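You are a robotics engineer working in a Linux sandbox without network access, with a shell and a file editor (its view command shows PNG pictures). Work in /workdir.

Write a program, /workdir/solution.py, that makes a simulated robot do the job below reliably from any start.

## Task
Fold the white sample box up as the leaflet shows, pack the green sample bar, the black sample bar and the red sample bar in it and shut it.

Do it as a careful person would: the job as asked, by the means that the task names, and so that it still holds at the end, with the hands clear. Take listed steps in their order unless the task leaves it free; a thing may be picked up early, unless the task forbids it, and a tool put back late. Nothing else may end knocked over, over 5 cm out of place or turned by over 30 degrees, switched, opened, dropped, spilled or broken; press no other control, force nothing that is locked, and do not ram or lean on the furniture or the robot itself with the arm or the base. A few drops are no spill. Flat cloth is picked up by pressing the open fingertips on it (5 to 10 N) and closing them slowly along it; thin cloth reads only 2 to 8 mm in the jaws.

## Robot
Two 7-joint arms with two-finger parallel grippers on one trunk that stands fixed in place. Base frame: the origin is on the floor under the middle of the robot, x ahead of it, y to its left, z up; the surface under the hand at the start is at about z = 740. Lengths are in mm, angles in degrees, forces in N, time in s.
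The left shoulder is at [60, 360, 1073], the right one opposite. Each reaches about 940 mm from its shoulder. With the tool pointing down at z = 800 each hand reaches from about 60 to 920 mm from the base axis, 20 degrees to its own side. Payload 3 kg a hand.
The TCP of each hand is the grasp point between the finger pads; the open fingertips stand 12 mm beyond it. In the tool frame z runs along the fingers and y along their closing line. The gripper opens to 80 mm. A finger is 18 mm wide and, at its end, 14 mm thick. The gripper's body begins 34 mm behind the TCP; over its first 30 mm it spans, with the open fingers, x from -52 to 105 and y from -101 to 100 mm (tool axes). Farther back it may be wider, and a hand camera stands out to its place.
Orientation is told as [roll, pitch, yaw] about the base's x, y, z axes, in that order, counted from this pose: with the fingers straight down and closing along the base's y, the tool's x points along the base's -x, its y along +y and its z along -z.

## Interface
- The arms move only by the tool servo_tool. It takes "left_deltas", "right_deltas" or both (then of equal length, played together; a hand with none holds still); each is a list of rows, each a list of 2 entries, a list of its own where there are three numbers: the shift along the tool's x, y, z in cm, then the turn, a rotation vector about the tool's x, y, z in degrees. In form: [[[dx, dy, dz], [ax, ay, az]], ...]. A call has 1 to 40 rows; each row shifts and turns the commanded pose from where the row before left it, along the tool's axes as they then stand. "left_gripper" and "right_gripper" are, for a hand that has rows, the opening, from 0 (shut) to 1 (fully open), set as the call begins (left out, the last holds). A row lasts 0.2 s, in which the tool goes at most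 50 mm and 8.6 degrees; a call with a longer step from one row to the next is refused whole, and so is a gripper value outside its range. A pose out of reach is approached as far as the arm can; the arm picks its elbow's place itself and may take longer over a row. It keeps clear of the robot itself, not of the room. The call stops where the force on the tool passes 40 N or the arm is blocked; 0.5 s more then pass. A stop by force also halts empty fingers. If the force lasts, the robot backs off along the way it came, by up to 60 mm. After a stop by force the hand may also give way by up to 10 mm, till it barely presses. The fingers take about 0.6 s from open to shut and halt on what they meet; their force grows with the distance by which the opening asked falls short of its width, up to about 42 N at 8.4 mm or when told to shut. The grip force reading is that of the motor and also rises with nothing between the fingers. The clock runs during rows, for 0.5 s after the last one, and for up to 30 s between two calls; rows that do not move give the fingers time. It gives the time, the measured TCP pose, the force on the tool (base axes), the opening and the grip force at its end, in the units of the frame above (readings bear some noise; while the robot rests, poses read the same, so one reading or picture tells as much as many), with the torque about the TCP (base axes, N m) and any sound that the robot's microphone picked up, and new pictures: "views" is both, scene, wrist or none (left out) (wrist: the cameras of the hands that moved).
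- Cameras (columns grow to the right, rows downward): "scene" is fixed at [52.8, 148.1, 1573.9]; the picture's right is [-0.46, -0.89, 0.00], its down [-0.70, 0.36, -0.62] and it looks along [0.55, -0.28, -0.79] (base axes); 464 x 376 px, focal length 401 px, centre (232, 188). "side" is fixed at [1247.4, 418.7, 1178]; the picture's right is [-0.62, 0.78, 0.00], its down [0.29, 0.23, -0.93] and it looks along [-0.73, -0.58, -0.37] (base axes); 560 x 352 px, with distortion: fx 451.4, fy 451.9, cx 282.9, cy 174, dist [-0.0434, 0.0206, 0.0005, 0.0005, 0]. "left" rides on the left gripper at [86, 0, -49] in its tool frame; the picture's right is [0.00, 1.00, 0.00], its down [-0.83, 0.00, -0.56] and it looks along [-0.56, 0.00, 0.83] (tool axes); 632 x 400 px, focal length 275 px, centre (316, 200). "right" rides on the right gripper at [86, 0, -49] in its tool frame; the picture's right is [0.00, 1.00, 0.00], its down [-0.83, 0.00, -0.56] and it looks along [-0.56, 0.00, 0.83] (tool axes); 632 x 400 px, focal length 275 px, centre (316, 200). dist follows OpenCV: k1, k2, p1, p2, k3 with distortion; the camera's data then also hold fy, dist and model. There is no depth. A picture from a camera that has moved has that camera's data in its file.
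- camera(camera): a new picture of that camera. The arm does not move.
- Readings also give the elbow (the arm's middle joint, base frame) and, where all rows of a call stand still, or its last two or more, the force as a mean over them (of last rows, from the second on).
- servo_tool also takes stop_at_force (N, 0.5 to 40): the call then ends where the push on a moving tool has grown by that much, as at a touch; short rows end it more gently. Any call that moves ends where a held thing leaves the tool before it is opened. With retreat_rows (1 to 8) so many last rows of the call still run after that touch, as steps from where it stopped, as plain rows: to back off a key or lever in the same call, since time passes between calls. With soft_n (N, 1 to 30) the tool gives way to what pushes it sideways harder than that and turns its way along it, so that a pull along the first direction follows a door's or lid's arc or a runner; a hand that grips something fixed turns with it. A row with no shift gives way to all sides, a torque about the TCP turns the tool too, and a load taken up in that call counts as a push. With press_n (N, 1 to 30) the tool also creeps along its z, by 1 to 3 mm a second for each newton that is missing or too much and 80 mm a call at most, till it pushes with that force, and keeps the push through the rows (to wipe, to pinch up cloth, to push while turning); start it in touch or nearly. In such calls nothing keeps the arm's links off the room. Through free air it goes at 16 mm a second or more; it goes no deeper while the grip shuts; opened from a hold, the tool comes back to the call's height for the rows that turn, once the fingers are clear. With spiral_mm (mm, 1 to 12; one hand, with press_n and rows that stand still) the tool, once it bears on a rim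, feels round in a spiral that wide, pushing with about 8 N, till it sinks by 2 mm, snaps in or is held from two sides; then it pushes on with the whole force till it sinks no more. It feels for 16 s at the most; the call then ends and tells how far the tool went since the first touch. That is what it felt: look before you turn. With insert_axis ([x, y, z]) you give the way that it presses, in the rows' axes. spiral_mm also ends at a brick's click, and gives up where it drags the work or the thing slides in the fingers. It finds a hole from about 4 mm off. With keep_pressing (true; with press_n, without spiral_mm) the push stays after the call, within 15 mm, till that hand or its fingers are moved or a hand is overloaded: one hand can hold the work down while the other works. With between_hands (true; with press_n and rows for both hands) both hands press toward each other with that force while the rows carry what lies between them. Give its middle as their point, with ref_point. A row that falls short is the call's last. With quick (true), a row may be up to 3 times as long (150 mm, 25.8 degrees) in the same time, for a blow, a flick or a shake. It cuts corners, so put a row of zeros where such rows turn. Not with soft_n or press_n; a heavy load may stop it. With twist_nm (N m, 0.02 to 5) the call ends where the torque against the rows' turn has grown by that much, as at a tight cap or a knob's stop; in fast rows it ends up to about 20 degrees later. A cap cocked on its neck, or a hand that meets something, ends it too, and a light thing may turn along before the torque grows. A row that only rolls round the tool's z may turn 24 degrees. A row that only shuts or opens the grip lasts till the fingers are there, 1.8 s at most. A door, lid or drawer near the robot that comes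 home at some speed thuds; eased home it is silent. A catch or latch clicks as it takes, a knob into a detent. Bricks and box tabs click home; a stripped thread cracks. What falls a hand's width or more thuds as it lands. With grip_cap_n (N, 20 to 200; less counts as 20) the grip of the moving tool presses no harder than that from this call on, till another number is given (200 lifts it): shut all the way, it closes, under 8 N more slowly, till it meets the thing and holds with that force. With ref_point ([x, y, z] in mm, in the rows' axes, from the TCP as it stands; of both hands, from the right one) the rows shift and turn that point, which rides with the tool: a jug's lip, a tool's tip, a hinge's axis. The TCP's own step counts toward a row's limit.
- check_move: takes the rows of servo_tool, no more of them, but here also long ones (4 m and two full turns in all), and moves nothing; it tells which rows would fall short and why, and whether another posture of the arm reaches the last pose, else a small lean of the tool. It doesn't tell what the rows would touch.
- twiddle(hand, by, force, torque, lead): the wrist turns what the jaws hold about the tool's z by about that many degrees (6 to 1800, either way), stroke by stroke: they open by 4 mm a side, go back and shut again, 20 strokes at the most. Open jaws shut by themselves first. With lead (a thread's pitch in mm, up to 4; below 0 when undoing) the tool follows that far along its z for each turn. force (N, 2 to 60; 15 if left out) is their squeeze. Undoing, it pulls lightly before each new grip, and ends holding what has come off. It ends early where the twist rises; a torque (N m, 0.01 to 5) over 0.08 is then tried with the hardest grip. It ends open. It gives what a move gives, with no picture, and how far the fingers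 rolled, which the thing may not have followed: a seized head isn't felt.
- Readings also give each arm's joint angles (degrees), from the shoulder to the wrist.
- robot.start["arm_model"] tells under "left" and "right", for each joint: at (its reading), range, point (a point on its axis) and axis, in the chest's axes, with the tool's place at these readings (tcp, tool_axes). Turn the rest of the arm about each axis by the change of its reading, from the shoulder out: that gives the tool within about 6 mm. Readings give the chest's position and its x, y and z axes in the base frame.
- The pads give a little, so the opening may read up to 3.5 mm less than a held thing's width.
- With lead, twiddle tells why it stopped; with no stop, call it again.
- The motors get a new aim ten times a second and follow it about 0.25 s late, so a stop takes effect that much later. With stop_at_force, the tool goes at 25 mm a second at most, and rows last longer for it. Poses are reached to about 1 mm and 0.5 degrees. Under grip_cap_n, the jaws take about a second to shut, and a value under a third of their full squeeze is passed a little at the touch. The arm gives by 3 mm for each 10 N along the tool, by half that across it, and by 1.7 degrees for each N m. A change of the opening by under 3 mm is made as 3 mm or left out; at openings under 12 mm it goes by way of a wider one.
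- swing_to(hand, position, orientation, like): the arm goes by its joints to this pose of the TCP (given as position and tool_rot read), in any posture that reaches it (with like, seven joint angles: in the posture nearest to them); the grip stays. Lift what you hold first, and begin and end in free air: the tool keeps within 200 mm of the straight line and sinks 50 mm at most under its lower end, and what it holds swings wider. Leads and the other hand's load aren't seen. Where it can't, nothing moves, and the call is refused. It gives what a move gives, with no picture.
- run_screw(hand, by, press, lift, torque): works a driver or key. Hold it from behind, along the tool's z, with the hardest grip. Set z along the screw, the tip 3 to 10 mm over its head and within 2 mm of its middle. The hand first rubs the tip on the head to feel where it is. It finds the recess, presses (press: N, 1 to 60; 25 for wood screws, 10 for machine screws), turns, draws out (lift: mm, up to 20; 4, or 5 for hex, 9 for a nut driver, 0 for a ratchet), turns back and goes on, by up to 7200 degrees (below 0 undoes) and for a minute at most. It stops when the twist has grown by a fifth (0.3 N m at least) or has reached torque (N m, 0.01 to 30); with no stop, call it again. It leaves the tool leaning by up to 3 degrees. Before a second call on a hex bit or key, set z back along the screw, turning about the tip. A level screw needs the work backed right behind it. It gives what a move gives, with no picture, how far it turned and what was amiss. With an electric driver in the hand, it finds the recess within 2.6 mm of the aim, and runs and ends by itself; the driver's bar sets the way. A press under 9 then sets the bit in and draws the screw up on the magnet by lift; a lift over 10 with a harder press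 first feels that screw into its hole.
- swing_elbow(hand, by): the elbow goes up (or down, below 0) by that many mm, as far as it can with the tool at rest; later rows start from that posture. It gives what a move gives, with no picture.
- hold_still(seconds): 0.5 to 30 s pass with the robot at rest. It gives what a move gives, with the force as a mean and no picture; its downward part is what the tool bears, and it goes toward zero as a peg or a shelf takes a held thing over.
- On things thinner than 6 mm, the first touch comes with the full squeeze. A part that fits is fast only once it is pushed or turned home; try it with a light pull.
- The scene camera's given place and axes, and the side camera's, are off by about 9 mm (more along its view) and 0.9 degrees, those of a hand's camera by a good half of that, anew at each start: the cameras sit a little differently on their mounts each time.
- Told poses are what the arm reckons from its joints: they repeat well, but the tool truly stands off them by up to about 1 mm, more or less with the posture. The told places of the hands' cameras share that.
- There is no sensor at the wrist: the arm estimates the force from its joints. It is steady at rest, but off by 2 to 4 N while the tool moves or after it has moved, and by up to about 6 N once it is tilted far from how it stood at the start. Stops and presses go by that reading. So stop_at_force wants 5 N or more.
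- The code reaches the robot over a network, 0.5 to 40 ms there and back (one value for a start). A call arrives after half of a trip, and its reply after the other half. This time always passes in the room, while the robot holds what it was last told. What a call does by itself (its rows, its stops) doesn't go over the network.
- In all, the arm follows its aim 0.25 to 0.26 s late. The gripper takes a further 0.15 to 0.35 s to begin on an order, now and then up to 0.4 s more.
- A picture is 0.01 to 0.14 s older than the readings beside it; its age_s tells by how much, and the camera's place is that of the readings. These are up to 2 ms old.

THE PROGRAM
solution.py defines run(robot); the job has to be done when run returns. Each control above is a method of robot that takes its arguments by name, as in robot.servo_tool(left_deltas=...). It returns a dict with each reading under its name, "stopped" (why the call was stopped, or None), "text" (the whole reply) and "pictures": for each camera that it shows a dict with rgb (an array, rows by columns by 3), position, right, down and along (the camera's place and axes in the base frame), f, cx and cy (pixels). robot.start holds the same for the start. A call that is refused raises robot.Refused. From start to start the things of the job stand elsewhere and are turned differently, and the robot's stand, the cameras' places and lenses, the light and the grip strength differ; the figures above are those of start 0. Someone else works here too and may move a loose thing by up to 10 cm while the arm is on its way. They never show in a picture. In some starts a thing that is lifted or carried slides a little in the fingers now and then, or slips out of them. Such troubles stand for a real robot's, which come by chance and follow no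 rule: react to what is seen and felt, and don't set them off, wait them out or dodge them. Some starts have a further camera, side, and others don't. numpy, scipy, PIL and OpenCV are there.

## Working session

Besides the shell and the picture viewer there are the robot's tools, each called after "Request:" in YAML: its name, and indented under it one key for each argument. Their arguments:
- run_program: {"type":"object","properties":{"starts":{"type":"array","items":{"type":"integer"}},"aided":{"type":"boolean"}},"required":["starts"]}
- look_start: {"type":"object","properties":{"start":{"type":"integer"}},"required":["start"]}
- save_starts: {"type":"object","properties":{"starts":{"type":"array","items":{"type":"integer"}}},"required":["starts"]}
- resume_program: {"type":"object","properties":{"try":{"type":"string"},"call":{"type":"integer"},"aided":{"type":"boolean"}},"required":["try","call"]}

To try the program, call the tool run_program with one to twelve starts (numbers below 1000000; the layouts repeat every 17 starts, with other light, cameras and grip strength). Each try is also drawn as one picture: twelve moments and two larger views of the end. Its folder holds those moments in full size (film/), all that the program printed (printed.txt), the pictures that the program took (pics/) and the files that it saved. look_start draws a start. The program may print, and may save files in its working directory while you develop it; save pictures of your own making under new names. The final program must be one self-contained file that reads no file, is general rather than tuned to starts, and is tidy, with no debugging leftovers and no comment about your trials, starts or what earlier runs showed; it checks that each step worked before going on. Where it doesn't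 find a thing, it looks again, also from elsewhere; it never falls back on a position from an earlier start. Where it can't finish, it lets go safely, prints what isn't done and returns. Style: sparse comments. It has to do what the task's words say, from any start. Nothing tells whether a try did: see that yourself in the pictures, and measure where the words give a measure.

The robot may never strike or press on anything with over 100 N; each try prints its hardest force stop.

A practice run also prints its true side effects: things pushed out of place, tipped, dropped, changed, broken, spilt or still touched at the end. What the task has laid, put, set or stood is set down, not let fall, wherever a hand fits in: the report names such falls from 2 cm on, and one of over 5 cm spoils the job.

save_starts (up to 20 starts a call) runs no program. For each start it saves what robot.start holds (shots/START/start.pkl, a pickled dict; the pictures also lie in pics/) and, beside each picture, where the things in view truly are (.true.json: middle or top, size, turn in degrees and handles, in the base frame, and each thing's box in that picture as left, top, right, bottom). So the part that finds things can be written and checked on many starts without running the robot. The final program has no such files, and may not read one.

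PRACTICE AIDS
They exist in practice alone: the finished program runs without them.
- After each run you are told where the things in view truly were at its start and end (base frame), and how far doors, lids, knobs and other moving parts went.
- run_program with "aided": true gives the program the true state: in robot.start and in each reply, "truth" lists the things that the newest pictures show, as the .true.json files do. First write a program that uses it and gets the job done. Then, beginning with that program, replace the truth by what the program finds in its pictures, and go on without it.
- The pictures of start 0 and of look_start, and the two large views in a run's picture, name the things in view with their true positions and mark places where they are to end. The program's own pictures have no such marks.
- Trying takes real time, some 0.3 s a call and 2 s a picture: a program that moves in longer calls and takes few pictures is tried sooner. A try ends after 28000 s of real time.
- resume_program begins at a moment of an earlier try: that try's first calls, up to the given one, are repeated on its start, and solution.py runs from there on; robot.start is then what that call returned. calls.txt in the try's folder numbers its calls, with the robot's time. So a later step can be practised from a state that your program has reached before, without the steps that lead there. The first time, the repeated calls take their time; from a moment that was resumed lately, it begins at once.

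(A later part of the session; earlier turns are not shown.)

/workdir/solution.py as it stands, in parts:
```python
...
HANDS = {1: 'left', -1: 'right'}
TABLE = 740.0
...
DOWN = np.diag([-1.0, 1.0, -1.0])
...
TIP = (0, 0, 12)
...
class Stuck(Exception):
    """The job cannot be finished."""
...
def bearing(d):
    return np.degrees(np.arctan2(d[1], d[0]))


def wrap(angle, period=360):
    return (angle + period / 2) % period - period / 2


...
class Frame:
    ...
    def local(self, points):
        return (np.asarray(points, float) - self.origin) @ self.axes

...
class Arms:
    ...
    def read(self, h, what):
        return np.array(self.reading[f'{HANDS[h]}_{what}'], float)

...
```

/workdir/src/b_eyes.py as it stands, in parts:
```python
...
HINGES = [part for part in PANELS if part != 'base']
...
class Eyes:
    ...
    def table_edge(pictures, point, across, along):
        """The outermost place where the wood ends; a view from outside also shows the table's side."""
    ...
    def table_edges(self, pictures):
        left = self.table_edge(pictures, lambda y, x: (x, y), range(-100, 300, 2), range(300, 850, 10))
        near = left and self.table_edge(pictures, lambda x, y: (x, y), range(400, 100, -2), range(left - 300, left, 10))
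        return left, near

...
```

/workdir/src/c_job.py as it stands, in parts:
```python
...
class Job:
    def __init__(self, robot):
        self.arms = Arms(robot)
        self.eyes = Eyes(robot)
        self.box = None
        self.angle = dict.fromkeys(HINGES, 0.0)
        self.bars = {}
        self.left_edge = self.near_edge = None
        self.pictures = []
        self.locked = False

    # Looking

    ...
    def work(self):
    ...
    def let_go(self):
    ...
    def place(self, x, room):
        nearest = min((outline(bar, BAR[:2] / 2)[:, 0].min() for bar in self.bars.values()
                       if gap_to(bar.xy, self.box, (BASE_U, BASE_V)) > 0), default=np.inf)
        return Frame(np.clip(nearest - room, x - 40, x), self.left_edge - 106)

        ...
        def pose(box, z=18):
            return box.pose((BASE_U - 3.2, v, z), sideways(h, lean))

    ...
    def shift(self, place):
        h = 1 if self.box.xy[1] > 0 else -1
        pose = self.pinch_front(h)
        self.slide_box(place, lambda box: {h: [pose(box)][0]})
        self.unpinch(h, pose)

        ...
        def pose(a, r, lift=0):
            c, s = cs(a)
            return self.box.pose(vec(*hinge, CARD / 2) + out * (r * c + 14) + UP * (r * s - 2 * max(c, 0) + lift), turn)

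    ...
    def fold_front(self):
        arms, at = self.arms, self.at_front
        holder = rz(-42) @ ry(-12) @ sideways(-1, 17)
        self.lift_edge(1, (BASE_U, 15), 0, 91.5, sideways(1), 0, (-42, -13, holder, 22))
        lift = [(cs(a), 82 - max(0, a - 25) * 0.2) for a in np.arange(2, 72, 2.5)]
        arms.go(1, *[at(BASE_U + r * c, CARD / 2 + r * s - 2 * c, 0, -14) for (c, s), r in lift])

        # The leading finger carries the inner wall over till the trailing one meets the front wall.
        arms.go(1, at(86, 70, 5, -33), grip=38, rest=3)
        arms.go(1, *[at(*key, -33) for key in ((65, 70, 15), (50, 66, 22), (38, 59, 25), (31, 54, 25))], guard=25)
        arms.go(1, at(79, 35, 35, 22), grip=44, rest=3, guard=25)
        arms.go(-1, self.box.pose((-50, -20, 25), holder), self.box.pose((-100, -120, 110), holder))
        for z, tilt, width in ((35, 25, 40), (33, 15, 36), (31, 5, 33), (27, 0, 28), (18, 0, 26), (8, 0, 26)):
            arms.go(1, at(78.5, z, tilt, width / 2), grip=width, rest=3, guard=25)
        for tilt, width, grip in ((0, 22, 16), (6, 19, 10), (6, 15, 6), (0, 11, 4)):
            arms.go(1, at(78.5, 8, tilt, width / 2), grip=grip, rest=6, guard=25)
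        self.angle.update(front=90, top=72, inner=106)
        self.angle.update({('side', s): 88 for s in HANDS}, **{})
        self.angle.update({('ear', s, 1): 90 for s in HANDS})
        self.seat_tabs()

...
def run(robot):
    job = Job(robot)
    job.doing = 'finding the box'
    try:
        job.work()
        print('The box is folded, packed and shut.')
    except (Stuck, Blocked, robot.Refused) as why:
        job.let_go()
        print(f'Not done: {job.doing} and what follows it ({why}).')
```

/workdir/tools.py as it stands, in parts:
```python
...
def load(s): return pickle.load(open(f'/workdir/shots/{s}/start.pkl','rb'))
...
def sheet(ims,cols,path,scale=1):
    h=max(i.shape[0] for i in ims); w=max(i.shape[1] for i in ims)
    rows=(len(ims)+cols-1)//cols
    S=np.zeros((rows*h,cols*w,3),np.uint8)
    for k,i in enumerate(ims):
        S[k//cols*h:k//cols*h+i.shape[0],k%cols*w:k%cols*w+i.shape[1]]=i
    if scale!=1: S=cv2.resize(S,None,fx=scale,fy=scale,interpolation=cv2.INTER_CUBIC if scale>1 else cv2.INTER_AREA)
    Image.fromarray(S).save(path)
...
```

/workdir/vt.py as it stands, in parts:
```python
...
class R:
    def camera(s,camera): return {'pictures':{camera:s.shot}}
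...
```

```bash
cd /workdir && ls runs/038_start1 runs/038_start1/pics | head -40; head -20 runs/038_start1/calls.txt | cut -c1-200; grep -h "leaf\|^start" v/d1.txt v/d2.txt | cut -c1-110 | head -90
```

```text
runs/038_start1:
calls.txt
film
film.png
pics
printed.txt
solution.py
survey.pkl

runs/038_start1/pics:
000_left.json
000_left.png
000_right.json
000_right.png
000_scene.json
000_scene.png
000_side.json
000_side.png
003_left.json
003_left.png
004_right.json
004_right.png
008_left.json
008_left.png
009_right.json
009_right.png
012_left.json
012_left.png
013_right.json
013_right.png
015_left.json
015_left.png
016_right.json
016_right.png
019_left.json
019_left.png
020_right.json
020_right.png
1 1.6 s servo_tool
2 4.9 s servo_tool
3 4.9 s camera
4 5.0 s camera
5 8.3 s servo_tool
6 9.4 s swing_to
7 9.4 s camera
8 9.5 s camera
9 15.0 s servo_tool
10 15.0 s camera
11 15.1 s camera
12 18.4 s servo_tool
13 18.4 s camera
14 18.5 s camera
15 20.6 s servo_tool
16 20.6 s camera
17 20.7 s camera
start 1 time 644 calls 252
   ('ng up a side', 'leaf') (9, ('cam', 'drag', 176))
   ('ng up a wing', 'leaf') (21, ('body', 'lift_edge', 229))
   (' the red bar', 'leaf') (9, ('tip1', 'carry_bar', 545))
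   ('ting the lid', 'leaf') (12, ('cam', 'lower_lid', 402))
start 3 time 616 calls 240
start 4 time 630 calls 246
   (' the red bar', 'leaf') (4, ('body', 'carry_bar', 545))
start 5 time 630 calls 246
   (' the red bar', 'leaf') (23, ('cam', 'carry_bar', 550))
start 6 time 635 calls 245
   (' the red bar', 'leaf') (2, ('cam', 'carry_bar', 546))
start 7 time 636 calls 245
   (' the red bar', 'leaf') (0, ('body', 'slide_bar', 499))
start 8 time 644 calls 252
   (' the red bar', 'leaf') (23, ('body', 'carry_bar', 550))
start 2 time 612 calls 240
start 9 time 631 calls 246
   ('ng up a side', 'leaf') (23, ('cam', 'drag', 176))
   (' the red bar', 'leaf') (0, ('body', 'carry_bar', 545))
start 10 time 629 calls 246
   ('he black bar', 'leaf') (1, ('cam', 'carry_bar', 546))
start 11 time 645 calls 252
   (' the red bar', 'leaf') (1, ('body', 'carry_bar', 546))
start 12 time 628 calls 246
   ('ng up a side', 'leaf') (13, ('body', 'lift_edge', 229))
   ('ng up a wing', 'leaf') (18, ('body', 'lift_edge', 229))
   (' the red bar', 'leaf') (17, ('body', 'carry_bar', 545))
   ('ting the lid', 'leaf') (9, ('cam', 'lower_lid', 402))
start 13 time 651 calls 252
   (' the red bar', 'leaf') (13, ('cam', 'carry_bar', 546))
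start 14 time 628 calls 246
   (' the red bar', 'leaf') (22, ('cam', 'carry_bar', 545))
start 15 time 630 calls 246
   (' the red bar', 'leaf') (0, ('cam', 'carry_bar', 545))
start 16 time 614 calls 240
   (' the red bar', 'leaf') (2, ('cam', 'carry_bar', 545))
```

```bash
cd /workdir && cat > src/z_dev.py <<'EOF'

# ---- dev shim
import pickle, time, copy
NAMES={'front':'front wall','top':'wall top','inner':'inner wall','back':'back wall','lid':'lid','flap':'lid flap'}
SHORT={'front':'fw','top':'wt','inner':'iw','back':'bw','lid':'lid','flap':'lf'}
for s_,n_,c_ in ((1,'right','+'),(-1,'left','-')):
    NAMES.update({('side',s_):n_+' side',('wing',s_):n_+' lid wing',('ear',s_,1):n_+' front ear',('ear',s_,-1):n_+' back ear'})
    SHORT.update({('side',s_):'s'+c_,('wing',s_):'w'+c_,('ear',s_,1):'fe'+c_,('ear',s_,-1):'be'+c_})
np.set_printoptions(precision=0,suppress=True,linewidth=200)
def truebox(T,old=None):
    b=T.get('white sample box')
    if b is None: return old
    c=np.array(b['centre'][:2]); d=[]
    for a,z in (('right side','left side'),('right front ear','left front ear'),('right back ear','left back ear')):
        a,z=(T.get('white sample box '+k) for k in (a,z))
        if a and z and abs(a['now']-z['now'])<20: d.append(np.array(a['pivot'][:2])-z['pivot'][:2])
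    y0=wrap(b['yaw']-90,180); yaw=bearing(np.sum(d,0))-90 if d else y0
    return Frame(*c,np.clip(yaw,y0-.5,y0+.5))
class Spy:
    def __init__(s,robot,n=0):
        s.r=robot; s.start=robot.start; s.Refused=robot.Refused; s.n=n; s.T={}; s.all={}; s.shots=[]; s.t=0; s.verbose=False
    def __getattr__(s,name):
        f=getattr(s.r,name)
        def g(**k):
            s.n+=1; r=f(**k); s.t=r.get('time',s.t)
            if name=='camera':
                new={t['name']:t for t in r.get('truth',[])}; s.T.update(new); s.all.update(new); s.shots.append((s.n,k['camera']))
            else:
                s.T={}
                if r.get('stopped') and not (s.job.doing.startswith('packing') and 'as was asked' in r['stopped']): print('   !',s.n,r['stopped'][:70])
                if s.verbose and s.job.box is not None:
                    b=s.job.box; import traceback
                    w=[x for x in traceback.extract_stack()[:-1] if x.name not in('go','move','servo','grip','wait','<lambda>','lean','g')][-1]
                    o=''
                    for h in HANDS:
                        if HANDS[h]+'_deltas' in k:
                            R=Rotation.from_euler('xyz',r[HANDS[h]+'_tool_rot'],degrees=True).as_matrix()@DOWN
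                            o+=f" {HANDS[h][0].upper()}{b.local(r[HANDS[h]+'_position']+R@TIP)} F{np.array(r[HANDS[h]+'_ft_force'])@b.axes} g{r[HANDS[h]+'_grip_width']:.0f}"
                    if s.verbose>1:
                        q=s.r.camera(camera='scene'); s.n+=1; T={t['name']:t for t in q.get('truth',[])}
                        o+=' '+' '.join(f"{SHORT[p]}={T['white sample box '+NAMES[p]]['now']:.0f}" for p in WATCH if 'white sample box '+NAMES[p] in T)
                        if 'white sample box' in T: o+=f" box{b.local(T['white sample box']['centre'])[:2]}"
                    print('     ',s.n,w.name,' '.join(o.split()))
            return r
        return g
def run(robot):
    state=None
    if RESUME: state=[l for l in pickle.load(open(f'/workdir/runs/{RESUME[0]}/looks.pkl','rb')) if l['call']==RESUME[1]][-1]
    spy=Spy(robot,RESUME[1] if RESUME else 0); job=spy.job=Job(spy); job.doing='survey'; job.attempt=0; E=job.eyes; looks=[]; last={}
    true_angle=dict.fromkeys(HINGES,0.0)
    KEEP=('box','angle','bars','left_edge','near_edge','locked','leaflets')
    def truth_box(pictures,box,angle,*a):
        return truebox(spy.T,box),{p:float(spy.T.get('white sample box '+NAMES[p],{'now':angle[p]})['now']) for p in HINGES}
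    def truth_bar(pictures,name,*a,**k):
        t=spy.T.get(name+' sample bar')
        if t is None: print('   no truth for',name); t=spy.all.get(name+' sample bar')
        return t and Frame(*t['centre'][:2],t['yaw']+90,t['foot_top_z'][0]-TABLE)
    if 'box' in TRUTH: E.read_box=truth_box
    if 'bar' in TRUTH: E.find_bar=truth_bar
    elif 'truth' in robot.start:
        fb=E.find_bar
        def find_bar(pictures,name,*a,**k):
            b=fb(pictures,name,*a,**k); t=spy.T.get(name+' sample bar')
            if t:
                e=None if b is None else np.r_[b.xy-t['centre'][:2],b.z+TABLE-t['foot_top_z'][0],wrap(b.yaw-t['yaw']-90,180)]
                if e is None or np.abs(e).max()>3.5: print('   bar error',spy.n,name,e,t['centre'],t['tilt'])
            return b
        E.find_bar=find_bar
    look=job.look
    def look2():
        before=dict(box=(*job.box.xy,job.box.yaw),angle=dict(job.angle)); t0=time.process_time(); look(); cpu=time.process_time()-t0
        tb,ta=truth_box(None,job.box,job.angle) if spy.T else (job.box,job.angle)
        ch=' '.join(f'{SHORT[p]}={ta[p]:.0f}' for p in HINGES if abs(ta[p]-last.get(p,0))>=3)
        for p in HINGES:
            if abs(ta[p]-last.get(p,0))>=3: last[p]=ta[p]
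        err=' '.join(f'{SHORT[p]}{job.angle[p]-ta[p]:+.0f}' for p in HINGES if abs(job.angle[p]-ta[p])>6)
        e=np.r_[job.box.xy-tb.xy,job.box.yaw-tb.yaw]
        if np.abs(e*[1,1,2]).max()>2.4: err+=f' box{e}'
        print(spy.n,f'{spy.t:.0f}s',job.doing.split(' ',1)[-1][-14:],job.attempt,f'({tb.xy[0]:.0f},{tb.xy[1]:.0f},{tb.yaw:.0f})',ch,'ERR '+err if err else '',f'cpu{cpu:.0f}' if cpu>8 else '')
        looks.append(dict(call=spy.n,shots=spy.shots[-2:],before=before,truth=dict(spy.T),doing=job.doing,mounts=copy.deepcopy(E.mounts),clicks=job.arms.clicks,
            state={k:dump(getattr(job,k,None)) for k in KEEP}))
        pickle.dump(looks,open('looks.pkl','wb'))
    def dump(x):
        if isinstance(x,Frame): return ('F',*x.xy,x.yaw,x.z)
        if isinstance(x,dict): return {k:dump(v) for k,v in x.items()}
        return [dump(v) for v in x] if isinstance(x,list) else x
    def undump(x):
        if isinstance(x,tuple) and x[0]=='F': return Frame(*x[1:])
        if isinstance(x,dict): return {k:undump(v) for k,v in x.items()}
        return [undump(v) for v in x] if isinstance(x,list) else x
    job.look=look2
    pic=E.picture; shots=[]
    def picture(h):
        p=pic(h); shots.append((spy.n,h,job.doing,{k:v for k,v in spy.T.items() if 'bar' in k or 'leaflet' in k or k=='white sample box'})); pickle.dump(shots,open('shots.pkl','wb')); return p
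    E.picture=picture
    step=job.step
    def step2(name,*a,**k):
        if any(x in name for x in STOP): raise Stuck('dev stop')
        spy.verbose=max([v for x,v in VERBOSE.items() if x in name],default=0); step(name,*a,**k)
    job.step=step2
    if state:
        for k,v in state['state'].items(): setattr(job,k,undump(v))
        for h in HANDS: E.mounts[h][:]=state['mounts'][h]
        job.arms.clicks=state['clicks']; job.survey=lambda:None
    try: job.work(); print('DONE',round(spy.t))
    except (Stuck,Blocked,robot.Refused) as why: job.let_go(); print('NOT DONE',job.doing,why)
EOF
cat > mk.py <<'EOF'
"python mk.py [truth=box,bar] [resume=RUN:CALL] [stop=a,b] [verbose=a:1,b:2] [watch=bw,lid] | final"
import sys
o=dict(a.split('=') for a in sys.argv[1:] if '=' in a); L=lambda k:[x for x in o.get(k,'').split(',') if x]
src=''.join(open(f'/workdir/src/{f}.py').read() for f in ('a_base','b_eyes','c_job'))
if 'final' not in sys.argv:
    r=o.get('resume'); r=r and (r.split(':')[0],int(r.split(':')[1]))
    src+=open('/workdir/src/z_dev.py').read()+f"\nTRUTH={L('truth')}; RESUME={r}; STOP={L('stop')}; VERBOSE={ {x.split(':')[0]:int(x.split(':')[1]) for x in L('verbose')} }\nWATCH=[p for p in HINGES if SHORT[p] in {L('watch')}]\n"
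compile(src,'solution.py','exec'); open('/workdir/solution.py','w').write(src)
EOF
python - <<'EOF'
import re
p='/workdir/src/b_eyes.py'; s=open(p).read()
s=s.replace("""        near = left and self.table_edge(pictures, lambda x, y: (x, y), range(400, 100, -2), range(left - 300, left, 10))
        return left, near""","""        if left is None:
            return None, None
        return left, self.table_edge(pictures, lambda x, y: (x, y), range(400, 100, -2), range(left - 300, left, 10))""")
open(p,'w').write(s)
p='/workdir/src/c_job.py'; s=open(p).read()
s=s.replace("{h: [pose(box)][0]}","{h: pose(box)}").replace("for s in HANDS}, **{})","for s in HANDS})")
s=s.replace("        self.locked = False\n","        self.locked = False\n        self.doing, self.attempt = 'finding the box', 0\n").replace("    job.doing = 'finding the box'\n","")
s=s.replace("self.left_edge - 106","self.left_edge - 98")
open(p,'w').write(s)
EOF
python mk.py truth=box,bar
```

```text
(no output)
```

```bash
cd /workdir && sed -i 's/self.left_edge - 98/self.left_edge - 92/' src/c_job.py && python mk.py truth=box,bar
```

```text
(no output)
```

Request:
run_program:
  starts: [1,7]
  aided: true

```text
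start 1: the program ran to its end; ended at 767 s after 392 calls; force stops 1, the hardest at 40 N; side effects: none; picture: runs/039_start1/film.png
truly, at the start (base frame, mm): white sample box middle [611.0, -184.0, 741.0], turned 89.0 degrees; green sample bar middle [806.0, -3.0, 749.0], turned 75.0 degrees; white sample box inside top [609.0, -184.0, 743.0], turned 89.0 degrees; black sample bar middle [852.0, -123.0, 749.0], turned -3.0 degrees; red sample bar middle [846.0, -342.0, 749.0], turned 179.0 degrees; sample box leaflet middle [564.0, -428.0, 873.0], turned 173.0 degrees; white sample box left back ear middle [511.0, -300.0, 741.0], turned to 0.0 degrees (shut 90.0, open 0.0); white sample box left lid wing middle [415.0, -288.0, 741.0], turned to 0.0 degrees (shut 90.0, open 0.0); white sample box right side middle [613.0, -66.0, 741.0], turned to 0.0 degrees (shut 90.0, open 0.0); white sample box right back ear middle [516.0, -64.0, 741.0], turned to 0.0 degrees (shut 90.0, open 0.0); white sample box left side middle [609.0, -302.0, 741.0], turned to 0.0 degrees (shut 90.0, open 0.0); white sample box right front ear middle [714.0, -68.0, 741.0], turned to -0.0 degrees (shut 90.0, open 0.0); white sample box back wall middle [513.0, -182.0, 741.0], turned to -0.0 degrees (shut 90.0, open 0.0); white sample box lid middle [420.0, -180.0, 741.0], turned to 0.0 degrees (shut 90.0, open 0.0); white sample box right lid wing middle [419.0, -72.0, 741.0], turned to 0.0 degrees (shut 90.0, open 0.0); white sample box lid flap middle [331.0, -178.0, 741.0], turned to 0.0 degrees (shut 90.0, open 0.0)
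truly, at the end (base frame, mm): white sample box middle [549.0, -43.0, 741.0], turned 90.0 degrees; green sample bar middle [545.0, 20.0, 752.0], turned 91.0 degrees; white sample box inside top [547.0, -43.0, 743.0], turned 90.0 degrees; black sample bar middle [548.0, -102.0, 752.0], turned 91.0 degrees; red sample bar middle [547.0, -41.0, 752.0], turned -89.0 degrees; white sample box right lid wing middle [545.0, 50.0, 765.0], turned to 87.4 degrees (shut 90.0, open 0.0); white sample box right side middle [548.0, 54.0, 763.0], turned to 89.4 degrees (shut 90.0, open 0.0); white sample box right back ear middle [475.0, 29.0, 763.0], turned to 91.2 degrees (shut 90.0, open 0.0); white sample box left lid wing middle [547.0, -135.0, 765.0], turned to 87.4 degrees (shut 90.0, open 0.0); white sample box left side middle [550.0, -139.0, 763.0], turned to 89.4 degrees (shut 90.0, open 0.0); white sample box left back ear middle [476.0, -116.0, 763.0], turned to 90.1 degrees (shut 90.0, open 0.0); white sample box lid middle [544.0, -43.0, 781.0], turned to 92.3 degrees (shut 90.0, open 0.0); white sample box back wall middle [472.0, -43.0, 763.0], turned to 90.6 degrees (shut 90.0, open 0.0); white sample box right front ear middle [622.0, 28.0, 763.0], turned to 89.5 degrees (shut 90.0, open 0.0); white sample box left front ear middle [623.0, -112.0, 763.0], turned to 89.5 degrees (shut 90.0, open 0.0); white sample box wall top middle [622.0, -42.0, 785.0], turned to 80.2 degrees (shut 90.0, open 0.0)
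truly, parts that move: white sample box left back ear turns from 90 (shut) to 0 (open) degrees: 0 at the start, -1.7 to 151.5 on the way, 90.1 at the end; white sample box left lid wing turns from 90 (shut) to 0 (open) degrees: 0 at the start, 0 to 94.5 on the way, 87.4 at the end; white sample box right side turns from 90 (shut) to 0 (open) degrees: 0 at the start, -0.8 to 134 on the way, 89.4 at the end; white sample box right back ear turns from 90 (shut) to 0 (open) degrees: 0 at the start, 0 to 155.5 on the way, 91.2 at the end; white sample box left side turns from 90 (shut) to 0 (open) degrees: 0 at the start, 0 to 135.2 on the way, 89.4 at the end; white sample box right front ear turns from 90 (shut) to 0 (open) degrees: -0 at the start, -0.1 to 143.8 on the way, 89.5 at the end; white sample box back wall turns from 90 (shut) to 0 (open) degrees: -0 at the start, -0.9 to 90.6 on the way, 90.6 at the end; white sample box lid turns from 90 (shut) to 0 (open) degrees: 0 at the start, -0.1 to 92.3 on the way, 92.3 at the end
14 19s survey 0 (611,-184,-1)   
22 34s up a side 0 (514,-53,0)   
30 46s up a side 0 (503,-45,0)   
48 86s up a side 1 (504,-46,-1) s+=78  
65 124s up a side 1 (506,-45,0) s-=79  
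79 159s in an ear 1 (505,-48,2) be+=82  
92 194s in an ear 1 (504,-44,-0) s-=74 be-=82  
104 226s in an ear 1 (505,-46,-1) fe+=84  
   ! 111 stopped in row 29 (left hand): the force on the tool passed its limit 
turning in an ear: stopped in row 29 (left hand): the force on the tool passed its limit at 40 N (the readings are from after the stop); the commanded pose is now the measured one
122 262s in an ear 1 (497,-56,-3) fe-=79  
130 274s the front wall 0 (500,-46,-1)   
171 344s the front wall 1 (501,-46,-1) fw=89 wt=81 iw=98 s+=89 fe+=90 s-=89 fe-=90  
180 359s a back ear 0 (578,-42,0)   
194 387s a back ear 1 (579,-42,0) be+=92  
208 416s a back ear 1 (579,-42,0) be-=90  
229 463s up the flap 1 (582,-47,-2) lf=100  
247 495s up a wing 1 (583,-46,-1) w+=46  
263 524s up a wing 1 (583,-48,-2) w-=45  
272 539s the back wall 0 (546,-42,-0)   
286 574s the back wall 1 (545,-43,1) bw=48  
295 592s the green bar 1 (545,-43,1)   
308 615s the green bar 2 (545,-43,1)   
317 633s the black bar 1 (545,-43,1)   
326 648s the black bar 2 (545,-43,1)   
340 673s the black bar 3 (545,-43,1)   
348 687s the red bar 1 (545,-43,1)   
357 702s the red bar 2 (545,-43,1)   
370 727s the red bar 3 (545,-43,1)   
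385 754s the lid 1 (549,-43,0) bw=90 lid=77 w+=87 w-=87  
392 767s the lid 2 (549,-43,0) lid=92  
DONE 767

start 7: the program ran to its end; ended at 884 s after 467 calls; force stops 2, the hardest at 47 N; side effects: none; picture: runs/039_start7/film.png
truly, at the start (base frame, mm): white sample box middle [616.0, -84.0, 742.0], turned 77.0 degrees; green sample bar middle [857.0, 57.0, 749.0], turned 177.0 degrees; white sample box inside top [615.0, -84.0, 743.0], turned 77.0 degrees; black sample bar middle [883.0, -52.0, 749.0], turned 169.0 degrees; red sample bar middle [895.0, -209.0, 749.0], turned -14.0 degrees; white sample box left lid wing middle [403.0, -147.0, 742.0], turned to 0.0 degrees (shut 90.0, open 0.0); white sample box left back ear middle [495.0, -178.0, 741.0], turned to 0.0 degrees (shut 90.0, open 0.0); sample box leaflet middle [622.0, -346.0, 873.0], turned -173.0 degrees; white sample box left side middle [590.0, -199.0, 742.0], turned to 0.0 degrees (shut 90.0, open 0.0); white sample box lid middle [430.0, -42.0, 742.0], turned to 0.0 degrees (shut 90.0, open 0.0); white sample box back wall middle [520.0, -63.0, 741.0], turned to 0.0 degrees (shut 90.0, open 0.0); white sample box lid flap middle [343.0, -23.0, 742.0], turned to 0.0 degrees (shut 90.0, open 0.0); white sample box left front ear middle [688.0, -221.0, 742.0], turned to -0.0 degrees (shut 90.0, open 0.0); white sample box right back ear middle [547.0, 52.0, 741.0], turned to 0.0 degrees (shut 90.0, open 0.0); white sample box right side middle [642.0, 31.0, 742.0], turned to 0.0 degrees (shut 90.0, open 0.0); white sample box right lid wing middle [451.0, 64.0, 742.0], turned to 0.0 degrees (shut 90.0, open 0.0)
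truly, at the end (base frame, mm): white sample box middle [549.0, 59.0, 741.0], turned 91.0 degrees; green sample bar middle [546.0, 119.0, 752.0], turned 91.0 degrees; white sample box inside top [547.0, 59.0, 743.0], turned 91.0 degrees; black sample bar middle [547.0, -5.0, 752.0], turned -90.0 degrees; red sample bar middle [546.0, 59.0, 752.0], turned 91.0 degrees; white sample box left lid wing middle [547.0, -34.0, 764.0], turned to 87.4 degrees (shut 90.0, open 0.0); white sample box left side middle [550.0, -38.0, 763.0], turned to 89.5 degrees (shut 90.0, open 0.0); white sample box right lid wing middle [545.0, 152.0, 764.0], turned to 87.4 degrees (shut 90.0, open 0.0); white sample box left back ear middle [477.0, -14.0, 763.0], turned to 91.7 degrees (shut 90.0, open 0.0); white sample box right side middle [547.0, 156.0, 763.0], turned to 89.5 degrees (shut 90.0, open 0.0); white sample box right back ear middle [475.0, 130.0, 763.0], turned to 91.4 degrees (shut 90.0, open 0.0); white sample box lid middle [544.0, 59.0, 781.0], turned to 92.2 degrees (shut 90.0, open 0.0); white sample box back wall middle [472.0, 58.0, 763.0], turned to 90.6 degrees (shut 90.0, open 0.0); white sample box left front ear middle [623.0, -9.0, 763.0], turned to 89.5 degrees (shut 90.0, open 0.0); white sample box right front ear middle [621.0, 130.0, 763.0], turned to 89.5 degrees (shut 90.0, open 0.0); white sample box wall top middle [622.0, 60.0, 785.0], turned to 79.4 degrees (shut 90.0, open 0.0)
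truly, parts that move: white sample box left lid wing turns from 90 (shut) to 0 (open) degrees: 0 at the start, 0 to 93.4 on the way, 87.4 at the end; white sample box left back ear turns from 90 (shut) to 0 (open) degrees: 0 at the start, 0 to 157.2 on the way, 91.7 at the end; white sample box left side turns from 90 (shut) to 0 (open) degrees: 0 at the start, 0 to 133.4 on the way, 89.5 at the end; white sample box lid turns from 90 (shut) to 0 (open) degrees: 0 at the start, -0.3 to 92.2 on the way, 92.2 at the end; white sample box back wall turns from 90 (shut) to 0 (open) degrees: 0 at the start, -0.8 to 90.7 on the way, 90.6 at the end; white sample box lid flap turns from 90 (shut) to 0 (open) degrees: 0 at the start, 0 to 170.1 on the way, 100 at the end; white sample box left front ear turns from 90 (shut) to 0 (open) degrees: -0 at the start, -0 to 139.7 on the way, 89.5 at the end; white sample box right back ear turns from 90 (shut) to 0 (open) degrees: 0 at the start, -0.1 to 156.6 on the way, 91.4 at the end
16 21s survey 0 (616,-84,-13)   
24 36s up a side 0 (516,45,-2)   
32 47s up a side 0 (502,55,-1)   
51 87s up a side 1 (503,54,-1) s+=78  
69 126s up a side 1 (505,55,-0) s-=78  
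82 160s in an ear 1 (505,55,0) s+=73 be+=79  
97 196s in an ear 1 (505,54,-0) be-=79  
110 228s in an ear 1 (505,54,-0) fe+=81  
122 259s in an ear 1 (505,54,-0) fe-=81  
   ! 134 stopped in row 2 (right hand): the force on the tool passed its limit 
rolling over the front wall: stopped in row 2 (right hand): the force on the tool passed its limit at 40 N (the readings are from after the stop); the commanded pose is now the measured one
141 287s the front wall 1 (503,56,0)   
184 356s the front wall 2 (505,57,0) fw=90 wt=82 iw=97 s+=89 fe+=90 s-=89 fe-=90  
193 371s a back ear 0 (574,55,0)   
207 398s a back ear 1 (572,55,0) be+=92  
221 426s a back ear 1 (572,55,0) be-=92  
243 478s up the flap 1 (575,49,-1) lf=100  
261 509s up a wing 1 (576,50,-0) w+=46  
   ! 268 stopped in row 1 (right hand): the force on the tool passed its limit 
folding up a wing: stopped in row 1 (right hand): the force on the tool passed its limit at 47 N (the readings are from after the stop); the commanded pose is now the measured one
276 535s up a wing 1 (576,50,-0)   
293 566s up a wing 2 (577,49,-2) w-=47  
303 581s the back wall 0 (545,56,-0)   
318 620s the back wall 1 (544,56,0) bw=48  
327 638s the green bar 1 (544,56,0)   
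336 653s the green bar 2 (544,56,0)   
   ! 343 stopped in row 4 (left hand): the held thing left the tool; the comman
packing the green bar: stopped in row 4 (left hand): the held thing left the tool; the commanded pose is now the measured one
349 672s the green bar 3 (544,56,0)   
363 697s the green bar 4 (544,56,0)   
372 716s the black bar 1 (544,56,0)   
381 731s the black bar 2 (544,56,0)   
395 756s the black bar 3 (544,56,0)   
403 770s the red bar 1 (545,59,0)   
412 787s the red bar 2 (545,59,0)   
421 802s the red bar 3 (545,59,0)   
packing the red bar: stopped in row 2 (right hand): the force on the tool changed by as much as was asked; the commanded pose now lies on the row's line, as far along as the tool got
432 818s the red bar 4 (545,59,0)   
446 844s the red bar 5 (545,59,0)   
460 871s the lid 1 (549,59,1) bw=90 lid=77 w+=87 w-=87  
467 884s the lid 2 (549,59,1) lid=92  
DONE 884
```

View /workdir/runs/039_start7/film.png

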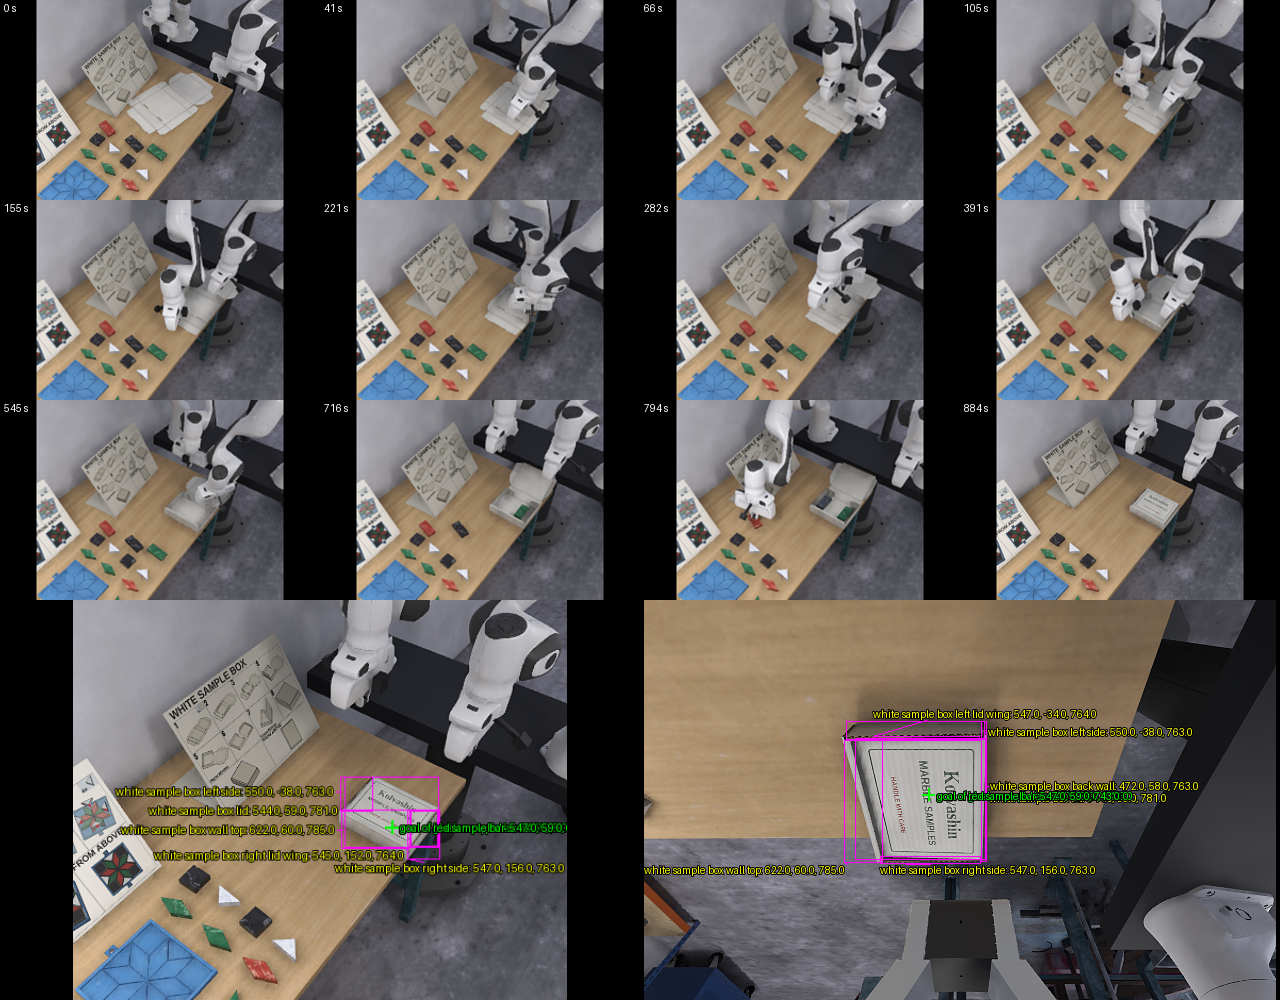

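```bash
cd /workdir && sed -n 104,113p runs/039_start1/calls.txt | cut -c1-150; echo; sed -n 122,135p runs/039_start7/calls.txt | cut -c1-150; echo;  sed -n 261,269p runs/039_start7/calls.txt | cut -c1-150; ls runs/039_start7/film
```

```text
104 225.7 s camera
105 228.7 s servo_tool
106 233.3 s servo_tool
107 234.7 s servo_tool
108 236.0 s servo_tool
109 237.6 s servo_tool
110 239.3 s servo_tool
111 246.1 s servo_tool
112 248.0 s servo_tool
113 249.8 s servo_tool

122 258.6 s camera
123 261.1 s servo_tool
124 265.6 s servo_tool
125 266.9 s servo_tool
126 268.0 s servo_tool
127 269.1 s servo_tool
128 270.1 s servo_tool
129 272.3 s servo_tool
130 273.0 s servo_tool
131 274.3 s servo_tool
132 275.4 s servo_tool
133 276.5 s servo_tool
134 277.4 s servo_tool
135 279.1 s servo_tool

261 509.4 s camera
262 512.7 s servo_tool
263 517.2 s servo_tool
264 518.5 s servo_tool
265 519.6 s servo_tool
266 520.5 s servo_tool
267 522.7 s servo_tool
268 523.6 s servo_tool
269 525.1 s servo_tool
00_0s.png
01_41s.png
02_66s.png
03_105s.png
04_155s.png
05_221s.png
06_282s.png
07_391s.png
08_545s.png
09_716s.png
10_794s.png
11_884s.png
```

```bash
cd /workdir && python - <<'EOF'
p='/workdir/src/z_dev.py'; s=open(p).read()
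s=s.replace("""print('   !',s.n,r['stopped'][:70])
""","""print('   !',s.n,r['stopped'][:70])
                if 'passed its limit' in (r.get('stopped') or ''):
                    for h in HANDS: print('     ',HANDS[h],np.array(r[HANDS[h]+'_position']),np.array(r[HANDS[h]+'_joint angles']),np.array(r[HANDS[h]+'_ft_force']),np.array(r[HANDS[h]+'_moment'])*10)
                    for c in ('scene','side'):
                        if c in s.start['pictures'] or s.verbose:
                            try: s.n+=1; s.r.camera(camera=c)
                            except s.Refused: s.n-=1
""")
s=s.replace("""                        if HANDS[h]+'_deltas' in k:
                            R=""","""                        if 1:
                            R=""")
open(p,'w').write(s)
EOF
python mk.py truth=box,bar resume=039_start7:122 verbose=front:1 stop=locking
```

```text
(no output)
```

Request:
resume_program:
  try: "039_start7"
  call: 122
  aided: true

```text
start 7: the program ran to its end; ended at 326 s after 44 calls; force stops 0; side effects: none; picture: runs/040_start7/film.png
truly, at the start (base frame, mm): white sample box middle [616.0, -84.0, 742.0], turned 77.0 degrees; green sample bar middle [857.0, 57.0, 749.0], turned 177.0 degrees; white sample box inside top [615.0, -84.0, 743.0], turned 77.0 degrees; black sample bar middle [883.0, -52.0, 749.0], turned 169.0 degrees; red sample bar middle [895.0, -209.0, 749.0], turned -14.0 degrees; white sample box left lid wing middle [403.0, -147.0, 742.0], turned to 0.0 degrees (shut 90.0, open 0.0); white sample box left back ear middle [495.0, -178.0, 741.0], turned to 0.0 degrees (shut 90.0, open 0.0); sample box leaflet middle [622.0, -346.0, 873.0], turned -173.0 degrees; white sample box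 left side middle [590.0, -199.0, 742.0], turned to 0.0 degrees (shut 90.0, open 0.0); white sample box lid middle [430.0, -42.0, 742.0], turned to 0.0 degrees (shut 90.0, open 0.0); white sample box back wall middle [520.0, -63.0, 741.0], turned to 0.0 degrees (shut 90.0, open 0.0); white sample box lid flap middle [343.0, -23.0, 742.0], turned to 0.0 degrees (shut 90.0, open 0.0); white sample box left front ear middle [688.0, -221.0, 742.0], turned to -0.0 degrees (shut 90.0, open 0.0); white sample box right back ear middle [547.0, 52.0, 741.0], turned to 0.0 degrees (shut 90.0, open 0.0); white sample box right side middle [642.0, 31.0, 742.0], turned to 0.0 degrees (shut 90.0, open 0.0); white sample box right lid wing middle [451.0, 64.0, 742.0], turned to 0.0 degrees (shut 90.0, open 0.0)
truly, at the end (base frame, mm): white sample box middle [507.0, 56.0, 742.0], turned 90.0 degrees; green sample bar middle [857.0, 57.0, 749.0], turned 177.0 degrees; white sample box inside top [505.0, 56.0, 743.0], turned 90.0 degrees; black sample bar middle [883.0, -52.0, 749.0], turned 169.0 degrees; red sample bar middle [895.0, -209.0, 749.0], turned -14.0 degrees; white sample box right back ear middle [429.0, 129.0, 763.0], turned to 78.4 degrees (shut 90.0, open 0.0); white sample box right side middle [507.0, 153.0, 763.0], turned to 88.6 degrees (shut 90.0, open 0.0); white sample box left side middle [507.0, -41.0, 763.0], turned to 88.6 degrees (shut 90.0, open 0.0); white sample box left back ear middle [429.0, -17.0, 763.0], turned to 78.9 degrees (shut 90.0, open 0.0); white sample box right front ear middle [581.0, 125.0, 764.0], turned to 89.5 degrees (shut 90.0, open 0.0); white sample box left front ear middle [580.0, -15.0, 764.0], turned to 89.5 degrees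 (shut 90.0, open 0.0); white sample box wall top middle [580.0, 55.0, 785.0], turned to 81.2 degrees (shut 90.0, open 0.0); white sample box back wall middle [409.0, 56.0, 742.0], turned to 0.0 degrees (shut 90.0, open 0.0); white sample box inner wall middle [577.0, 55.0, 764.0], turned to 97.8 degrees (shut 90.0, open 0.0); white sample box right lid wing middle [313.0, 165.0, 742.0], turned to 0.2 degrees (shut 90.0, open 0.0); white sample box left lid wing middle [312.0, -52.0, 742.0], turned to 0.1 degrees (shut 90.0, open 0.0)
truly, parts that move: white sample box left lid wing turns from 90 (shut) to 0 (open) degrees: 0 at the start, 0 to 0.1 on the way, 0.1 at the end; white sample box left back ear turns from 90 (shut) to 0 (open) degrees: 0 at the start, 0 to 136.8 on the way, 78.9 at the end; white sample box left side turns from 90 (shut) to 0 (open) degrees: 0 at the start, 0 to 133.4 on the way, 88.6 at the end; white sample box lid turns from 90 (shut) to 0 (open) degrees: 0 at the start, 0 to 0.3 on the way, -0 at the end; white sample box back wall turns from 90 (shut) to 0 (open) degrees: 0 at the start, -0.7 to 0.3 on the way, 0 at the end; white sample box lid flap turns from 90 (shut) to 0 (open) degrees: 0 at the start, 0 to 0.1 on the way, 0.1 at the end; white sample box left front ear turns from 90 (shut) to 0 (open) degrees: -0 at the start, -0 to 139.7 on the way, 89.5 at the end; white sample box right back ear turns from 90 (shut) to 0 (open) degrees: 0 at the start, -0.1 to 135.9 on the way, 78.4 at the end
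-44. -12. 6.] F[-6. -2. 19.] g0
      139 fold_front L[60. 14. 44.] F[ 0. -1. 9.] g39 R[-44. -12. 6.] F[-5. -2. 19.] g0
      140 fold_front L[60. 14. 49.] F[ 1. -2. 2.] g44 R[-44. -12. 6.] F[-5. -2. 19.] g0
      141 fold_front L[61. 14. 49.] F[ 1. -1. 2.] g44 R[-100. -119. 110.] F[-1. 1. -1.] g0
      142 fold_front L[60. 15. 46.] F[ 2. -2. 5.] g40 R[-100. -119. 110.] F[-2. 1. -1.] g0
      143 fold_front L[61. 14. 41.] F[ 1. -3. 7.] g36 R[-100. -119. 110.] F[-2. 0. -2.] g0
      144 fold_front L[62. 14. 37.] F[ 2. -3. 10.] g34 R[-100. -119. 110.] F[-3. 1. -2.] g0
      145 fold_front L[64. 14. 30.] F[ 2. -2. 7.] g28 R[-100. -119. 110.] F[-3. 1. -2.] g0
      146 fold_front L[65. 14. 21.] F[ 3. -3. 8.] g25 R[-100. -120. 110.] F[-2. 1. -2.] g0
      147 fold_front L[66. 14. 11.] F[ 5. -3. 8.] g26 R[-100. -119. 110.] F[-3. 1. -2.] g0
      148 fold_front L[67. 14. 10.] F[ 3. -2. 7.] g19 R[-100. -119. 110.] F[-3. 1. -2.] g0
      149 fold_front L[68. 15. 10.] F[ 1. -1. 4.] g13 R[-100. -119. 110.] F[-2. 1. -2.] g0
      150 fold_front L[70. 14. 10.] F[-0. -1. 5.] g12 R[-100. -119. 110.] F[-3. 1. -2.] g0
      151 fold_front L[72. 15. 10.] F[-1. -1. 7.] g9 R[-100. -120. 110.] F[-3. 1. -2.] g0
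      152 seat_tabs L[73. 14. 12.] F[-1. -3. 1.] g30 R[-100. -120. 110.] F[-2. 1. -2.] g0
      153 seat_tabs L[73. 14. 12.] F[-1. -4. 0.] g9 R[-100. -119. 110.] F[-2. 1. -2.] g0
      154 seat_tabs L[75. 14. 11.] F[ 1. -2. 12.] g9 R[-100. -119. 110.] F[-2. 1. -2.] g0
      155 seat_tabs L[73. 15. 10.] F[ 1. -3. -1.] g34 R[-100. -119. 110.] F[-2. 1. -2.] g0
      156 seat_tabs L[73. 15. 59.] F[ 1. -1. 1.] g34 R[-100. -119. 110.] F[-2. 1. -1.] g0
      157 seat_tabs L[62. 15. 54.] F[ 2. -1. 0.] g0 R[-100. -119. 110.] F[-2. 1. -1.] g0
      158 seat_tabs L[62. 14. 47.] F[ 1. -0. 3.] g0 R[-100. -119. 110.] F[-2. 1. -1.] g0
      159 seat_tabs L[62. 15. 46.] F[-1. 1. 7.] g0 R[-100. -119. 110.] F[-2. 1. -1.] g0
      160 seat_tabs L[62. 14. 45.] F[-2. 1. 13.] g0 R[-100. -119. 110.] F[-2. 1. -1.] g0
      161 seat_tabs L[62. 14. 45.] F[-3. 1. 15.] g0 R[-100. -119. 110.] F[-2. 1. -1.] g0
      162 seat_tabs L[62. 14. 45.] F[-3. 2. 17.] g0 R[-100. -119. 110.] F[-2. 1. -1.] g0
      163 seat_tabs L[ 61. 15. 110.] F[ 2. -3. -1.] g0 R[-100. -120. 110.] F[-2. 2. -2.] g0
      164 view L[-51. 135. 279.] F[ 3. -1. 0.] g0 R[ -49. -135. 280.] F[-0. 2. 0.] g0
166 326s the front wall 1 (507,56,-0) fw=90 wt=81 iw=98 s+=89 fe+=90 s-=89 fe-=90  
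NOT DONE rolling over the front wall dev stop
```

```bash
cd /workdir && head -14 runs/040_start7/printed.txt | cut -c1-150; python - <<'EOF'
from tools import *
ims=[np.array(Image.open(f).convert('RGB')) for f in ('runs/039_start7/film/06_282s.png','runs/039_start7/film/08_545s.png','runs/039_start7/film/05_221s.png')]
print(ims[0].shape); sheet(ims,3,'v/a.png',1)
EOF
ls runs/039_start1/film
```

```text
125 260s survey 0 (505,54,-0) s+=76 fe+=81 be+=79 s-=75 fe-=81 be-=79  
      126 hold_down L[187. 14. 95.] F[ 2. -3. 1.] g0 R[-42. -38. 106.] F[-3. 1. -0.] g0
      127 hold_down L[187. 14. 94.] F[ 2. -3. 0.] g0 R[-43. -13. 13.] F[-1. 1. -2.] g0
      128 hold_down L[187. 14. 94.] F[ 2. -3. 0.] g0 R[-42. -13. 7.] F[-1. -1. 7.] g0
      129 hold_down L[187. 14. 94.] F[ 2. -3. 0.] g0 R[-42. -13. 6.] F[-2. -3. 15.] g0
      130 hold_down L[187. 14. 94.] F[ 2. -3. 0.] g0 R[-42. -13. 6.] F[-2. -4. 20.] g0
      131 lift_edge L[187. 13. 45.] F[-0. -3. 0.] g0 R[-42. -13. 6.] F[-3. -4. 20.] g0
      132 lift_edge L[187. 14. 3.] F[ 1. -4. -1.] g0 R[-42. -13. 6.] F[-2. -4. 20.] g0
      133 lift_edge L[186. 15. 0.] F[-1. -3. 1.] g0 R[-42. -13. 6.] F[-2. -3. 19.] g0
      134 lift_edge L[181. 15. 0.] F[ 4. -2. -1.] g0 R[-42. -13. 6.] F[-2. -3. 19.] g0
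      135 lift_edge L[181. 15. 1.] F[11. -2. -2.] g0 R[-43. -13. 6.] F[-3. -3. 20.] g0
      136 lift_edge L[180. 15. 1.] F[12. -2. -2.] g0 R[-43. -12. 6.] F[-3. -3. 20.] g0
      137 fold_front L[117. 16. 71.] F[ 5. -1. 3.] g0 R[-44. -12. 6.] F[-6. -2. 19.] g0
      138 fold_front L[118. 15. 68.] F[ 5. -1. 2.] g38 R[-44. -12. 6.] F[-6. -2. 19.] g0
(400, 640, 3)
00_0s.png
01_27s.png
02_65s.png
03_89s.png
04_120s.png
05_180s.png
06_229s.png
07_322s.png
08_404s.png
09_498s.png
10_693s.png
11_767s.png
```

```bash
cd /workdir && python - <<'EOF'
p='/workdir/src/z_dev.py'; s=open(p).read()
s=s.replace("import pickle, time, copy\n","""import pickle, time, copy, builtins
def print(*a):
    t=' '.join(map(str,a)); open('log.txt','a').write(t+'\\n')
    if t.startswith(('DONE','NOT DONE')): builtins.print(t[:150])
""")
s=s.replace("if s.verbose and s.job.box is not None:","if s.job.box is not None:")
s=s.replace("""                    print('     ',s.n,w.name,' '.join(o.split()))
""","""                    print('     >',s.n,w.name,' '.join(o.split()))
                    open('joints.txt','a').write(repr((s.n,w.name,[list(map(float,r[HANDS[h]+'_joint angles'])) for h in HANDS]))+'\\n')
""")
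open(p,'w').write(s)
EOF
cat > lg.sh <<'EOF'
#!/bin/bash
# lg.sh RUN [from to] : summary, or call lines
for d in /workdir/runs/$1*; do echo "== $(basename $d)"
if [ -z "$2" ]; then grep -v '^     >' $d/log.txt | cut -c1-170; else awk -v a=$2 -v b=$3 '$1==">" && $2>=a && $2<=b' $d/log.txt | cut -c7-170; fi; done
EOF
cat > odd.sh <<'EOF'
#!/bin/bash
# odd.sh RUN : anomalies only
for d in /workdir/runs/$1*; do echo "== $(basename $d)"
grep -v '^     >' $d/log.txt | awk '/^[0-9]+ [0-9]+s /{ if ($0 ~ /ERR|cpu/ || ($0 !~ / bar |the lid/ && $0 ~ / [2-9] \(/) || $0 ~ / bar [4-9] \(|the lid [3-9] \(/) print; next} {print}' | cut -c1-150; done
EOF
chmod +x *.sh; python mk.py truth=box,bar
```

```text
(no output)
```

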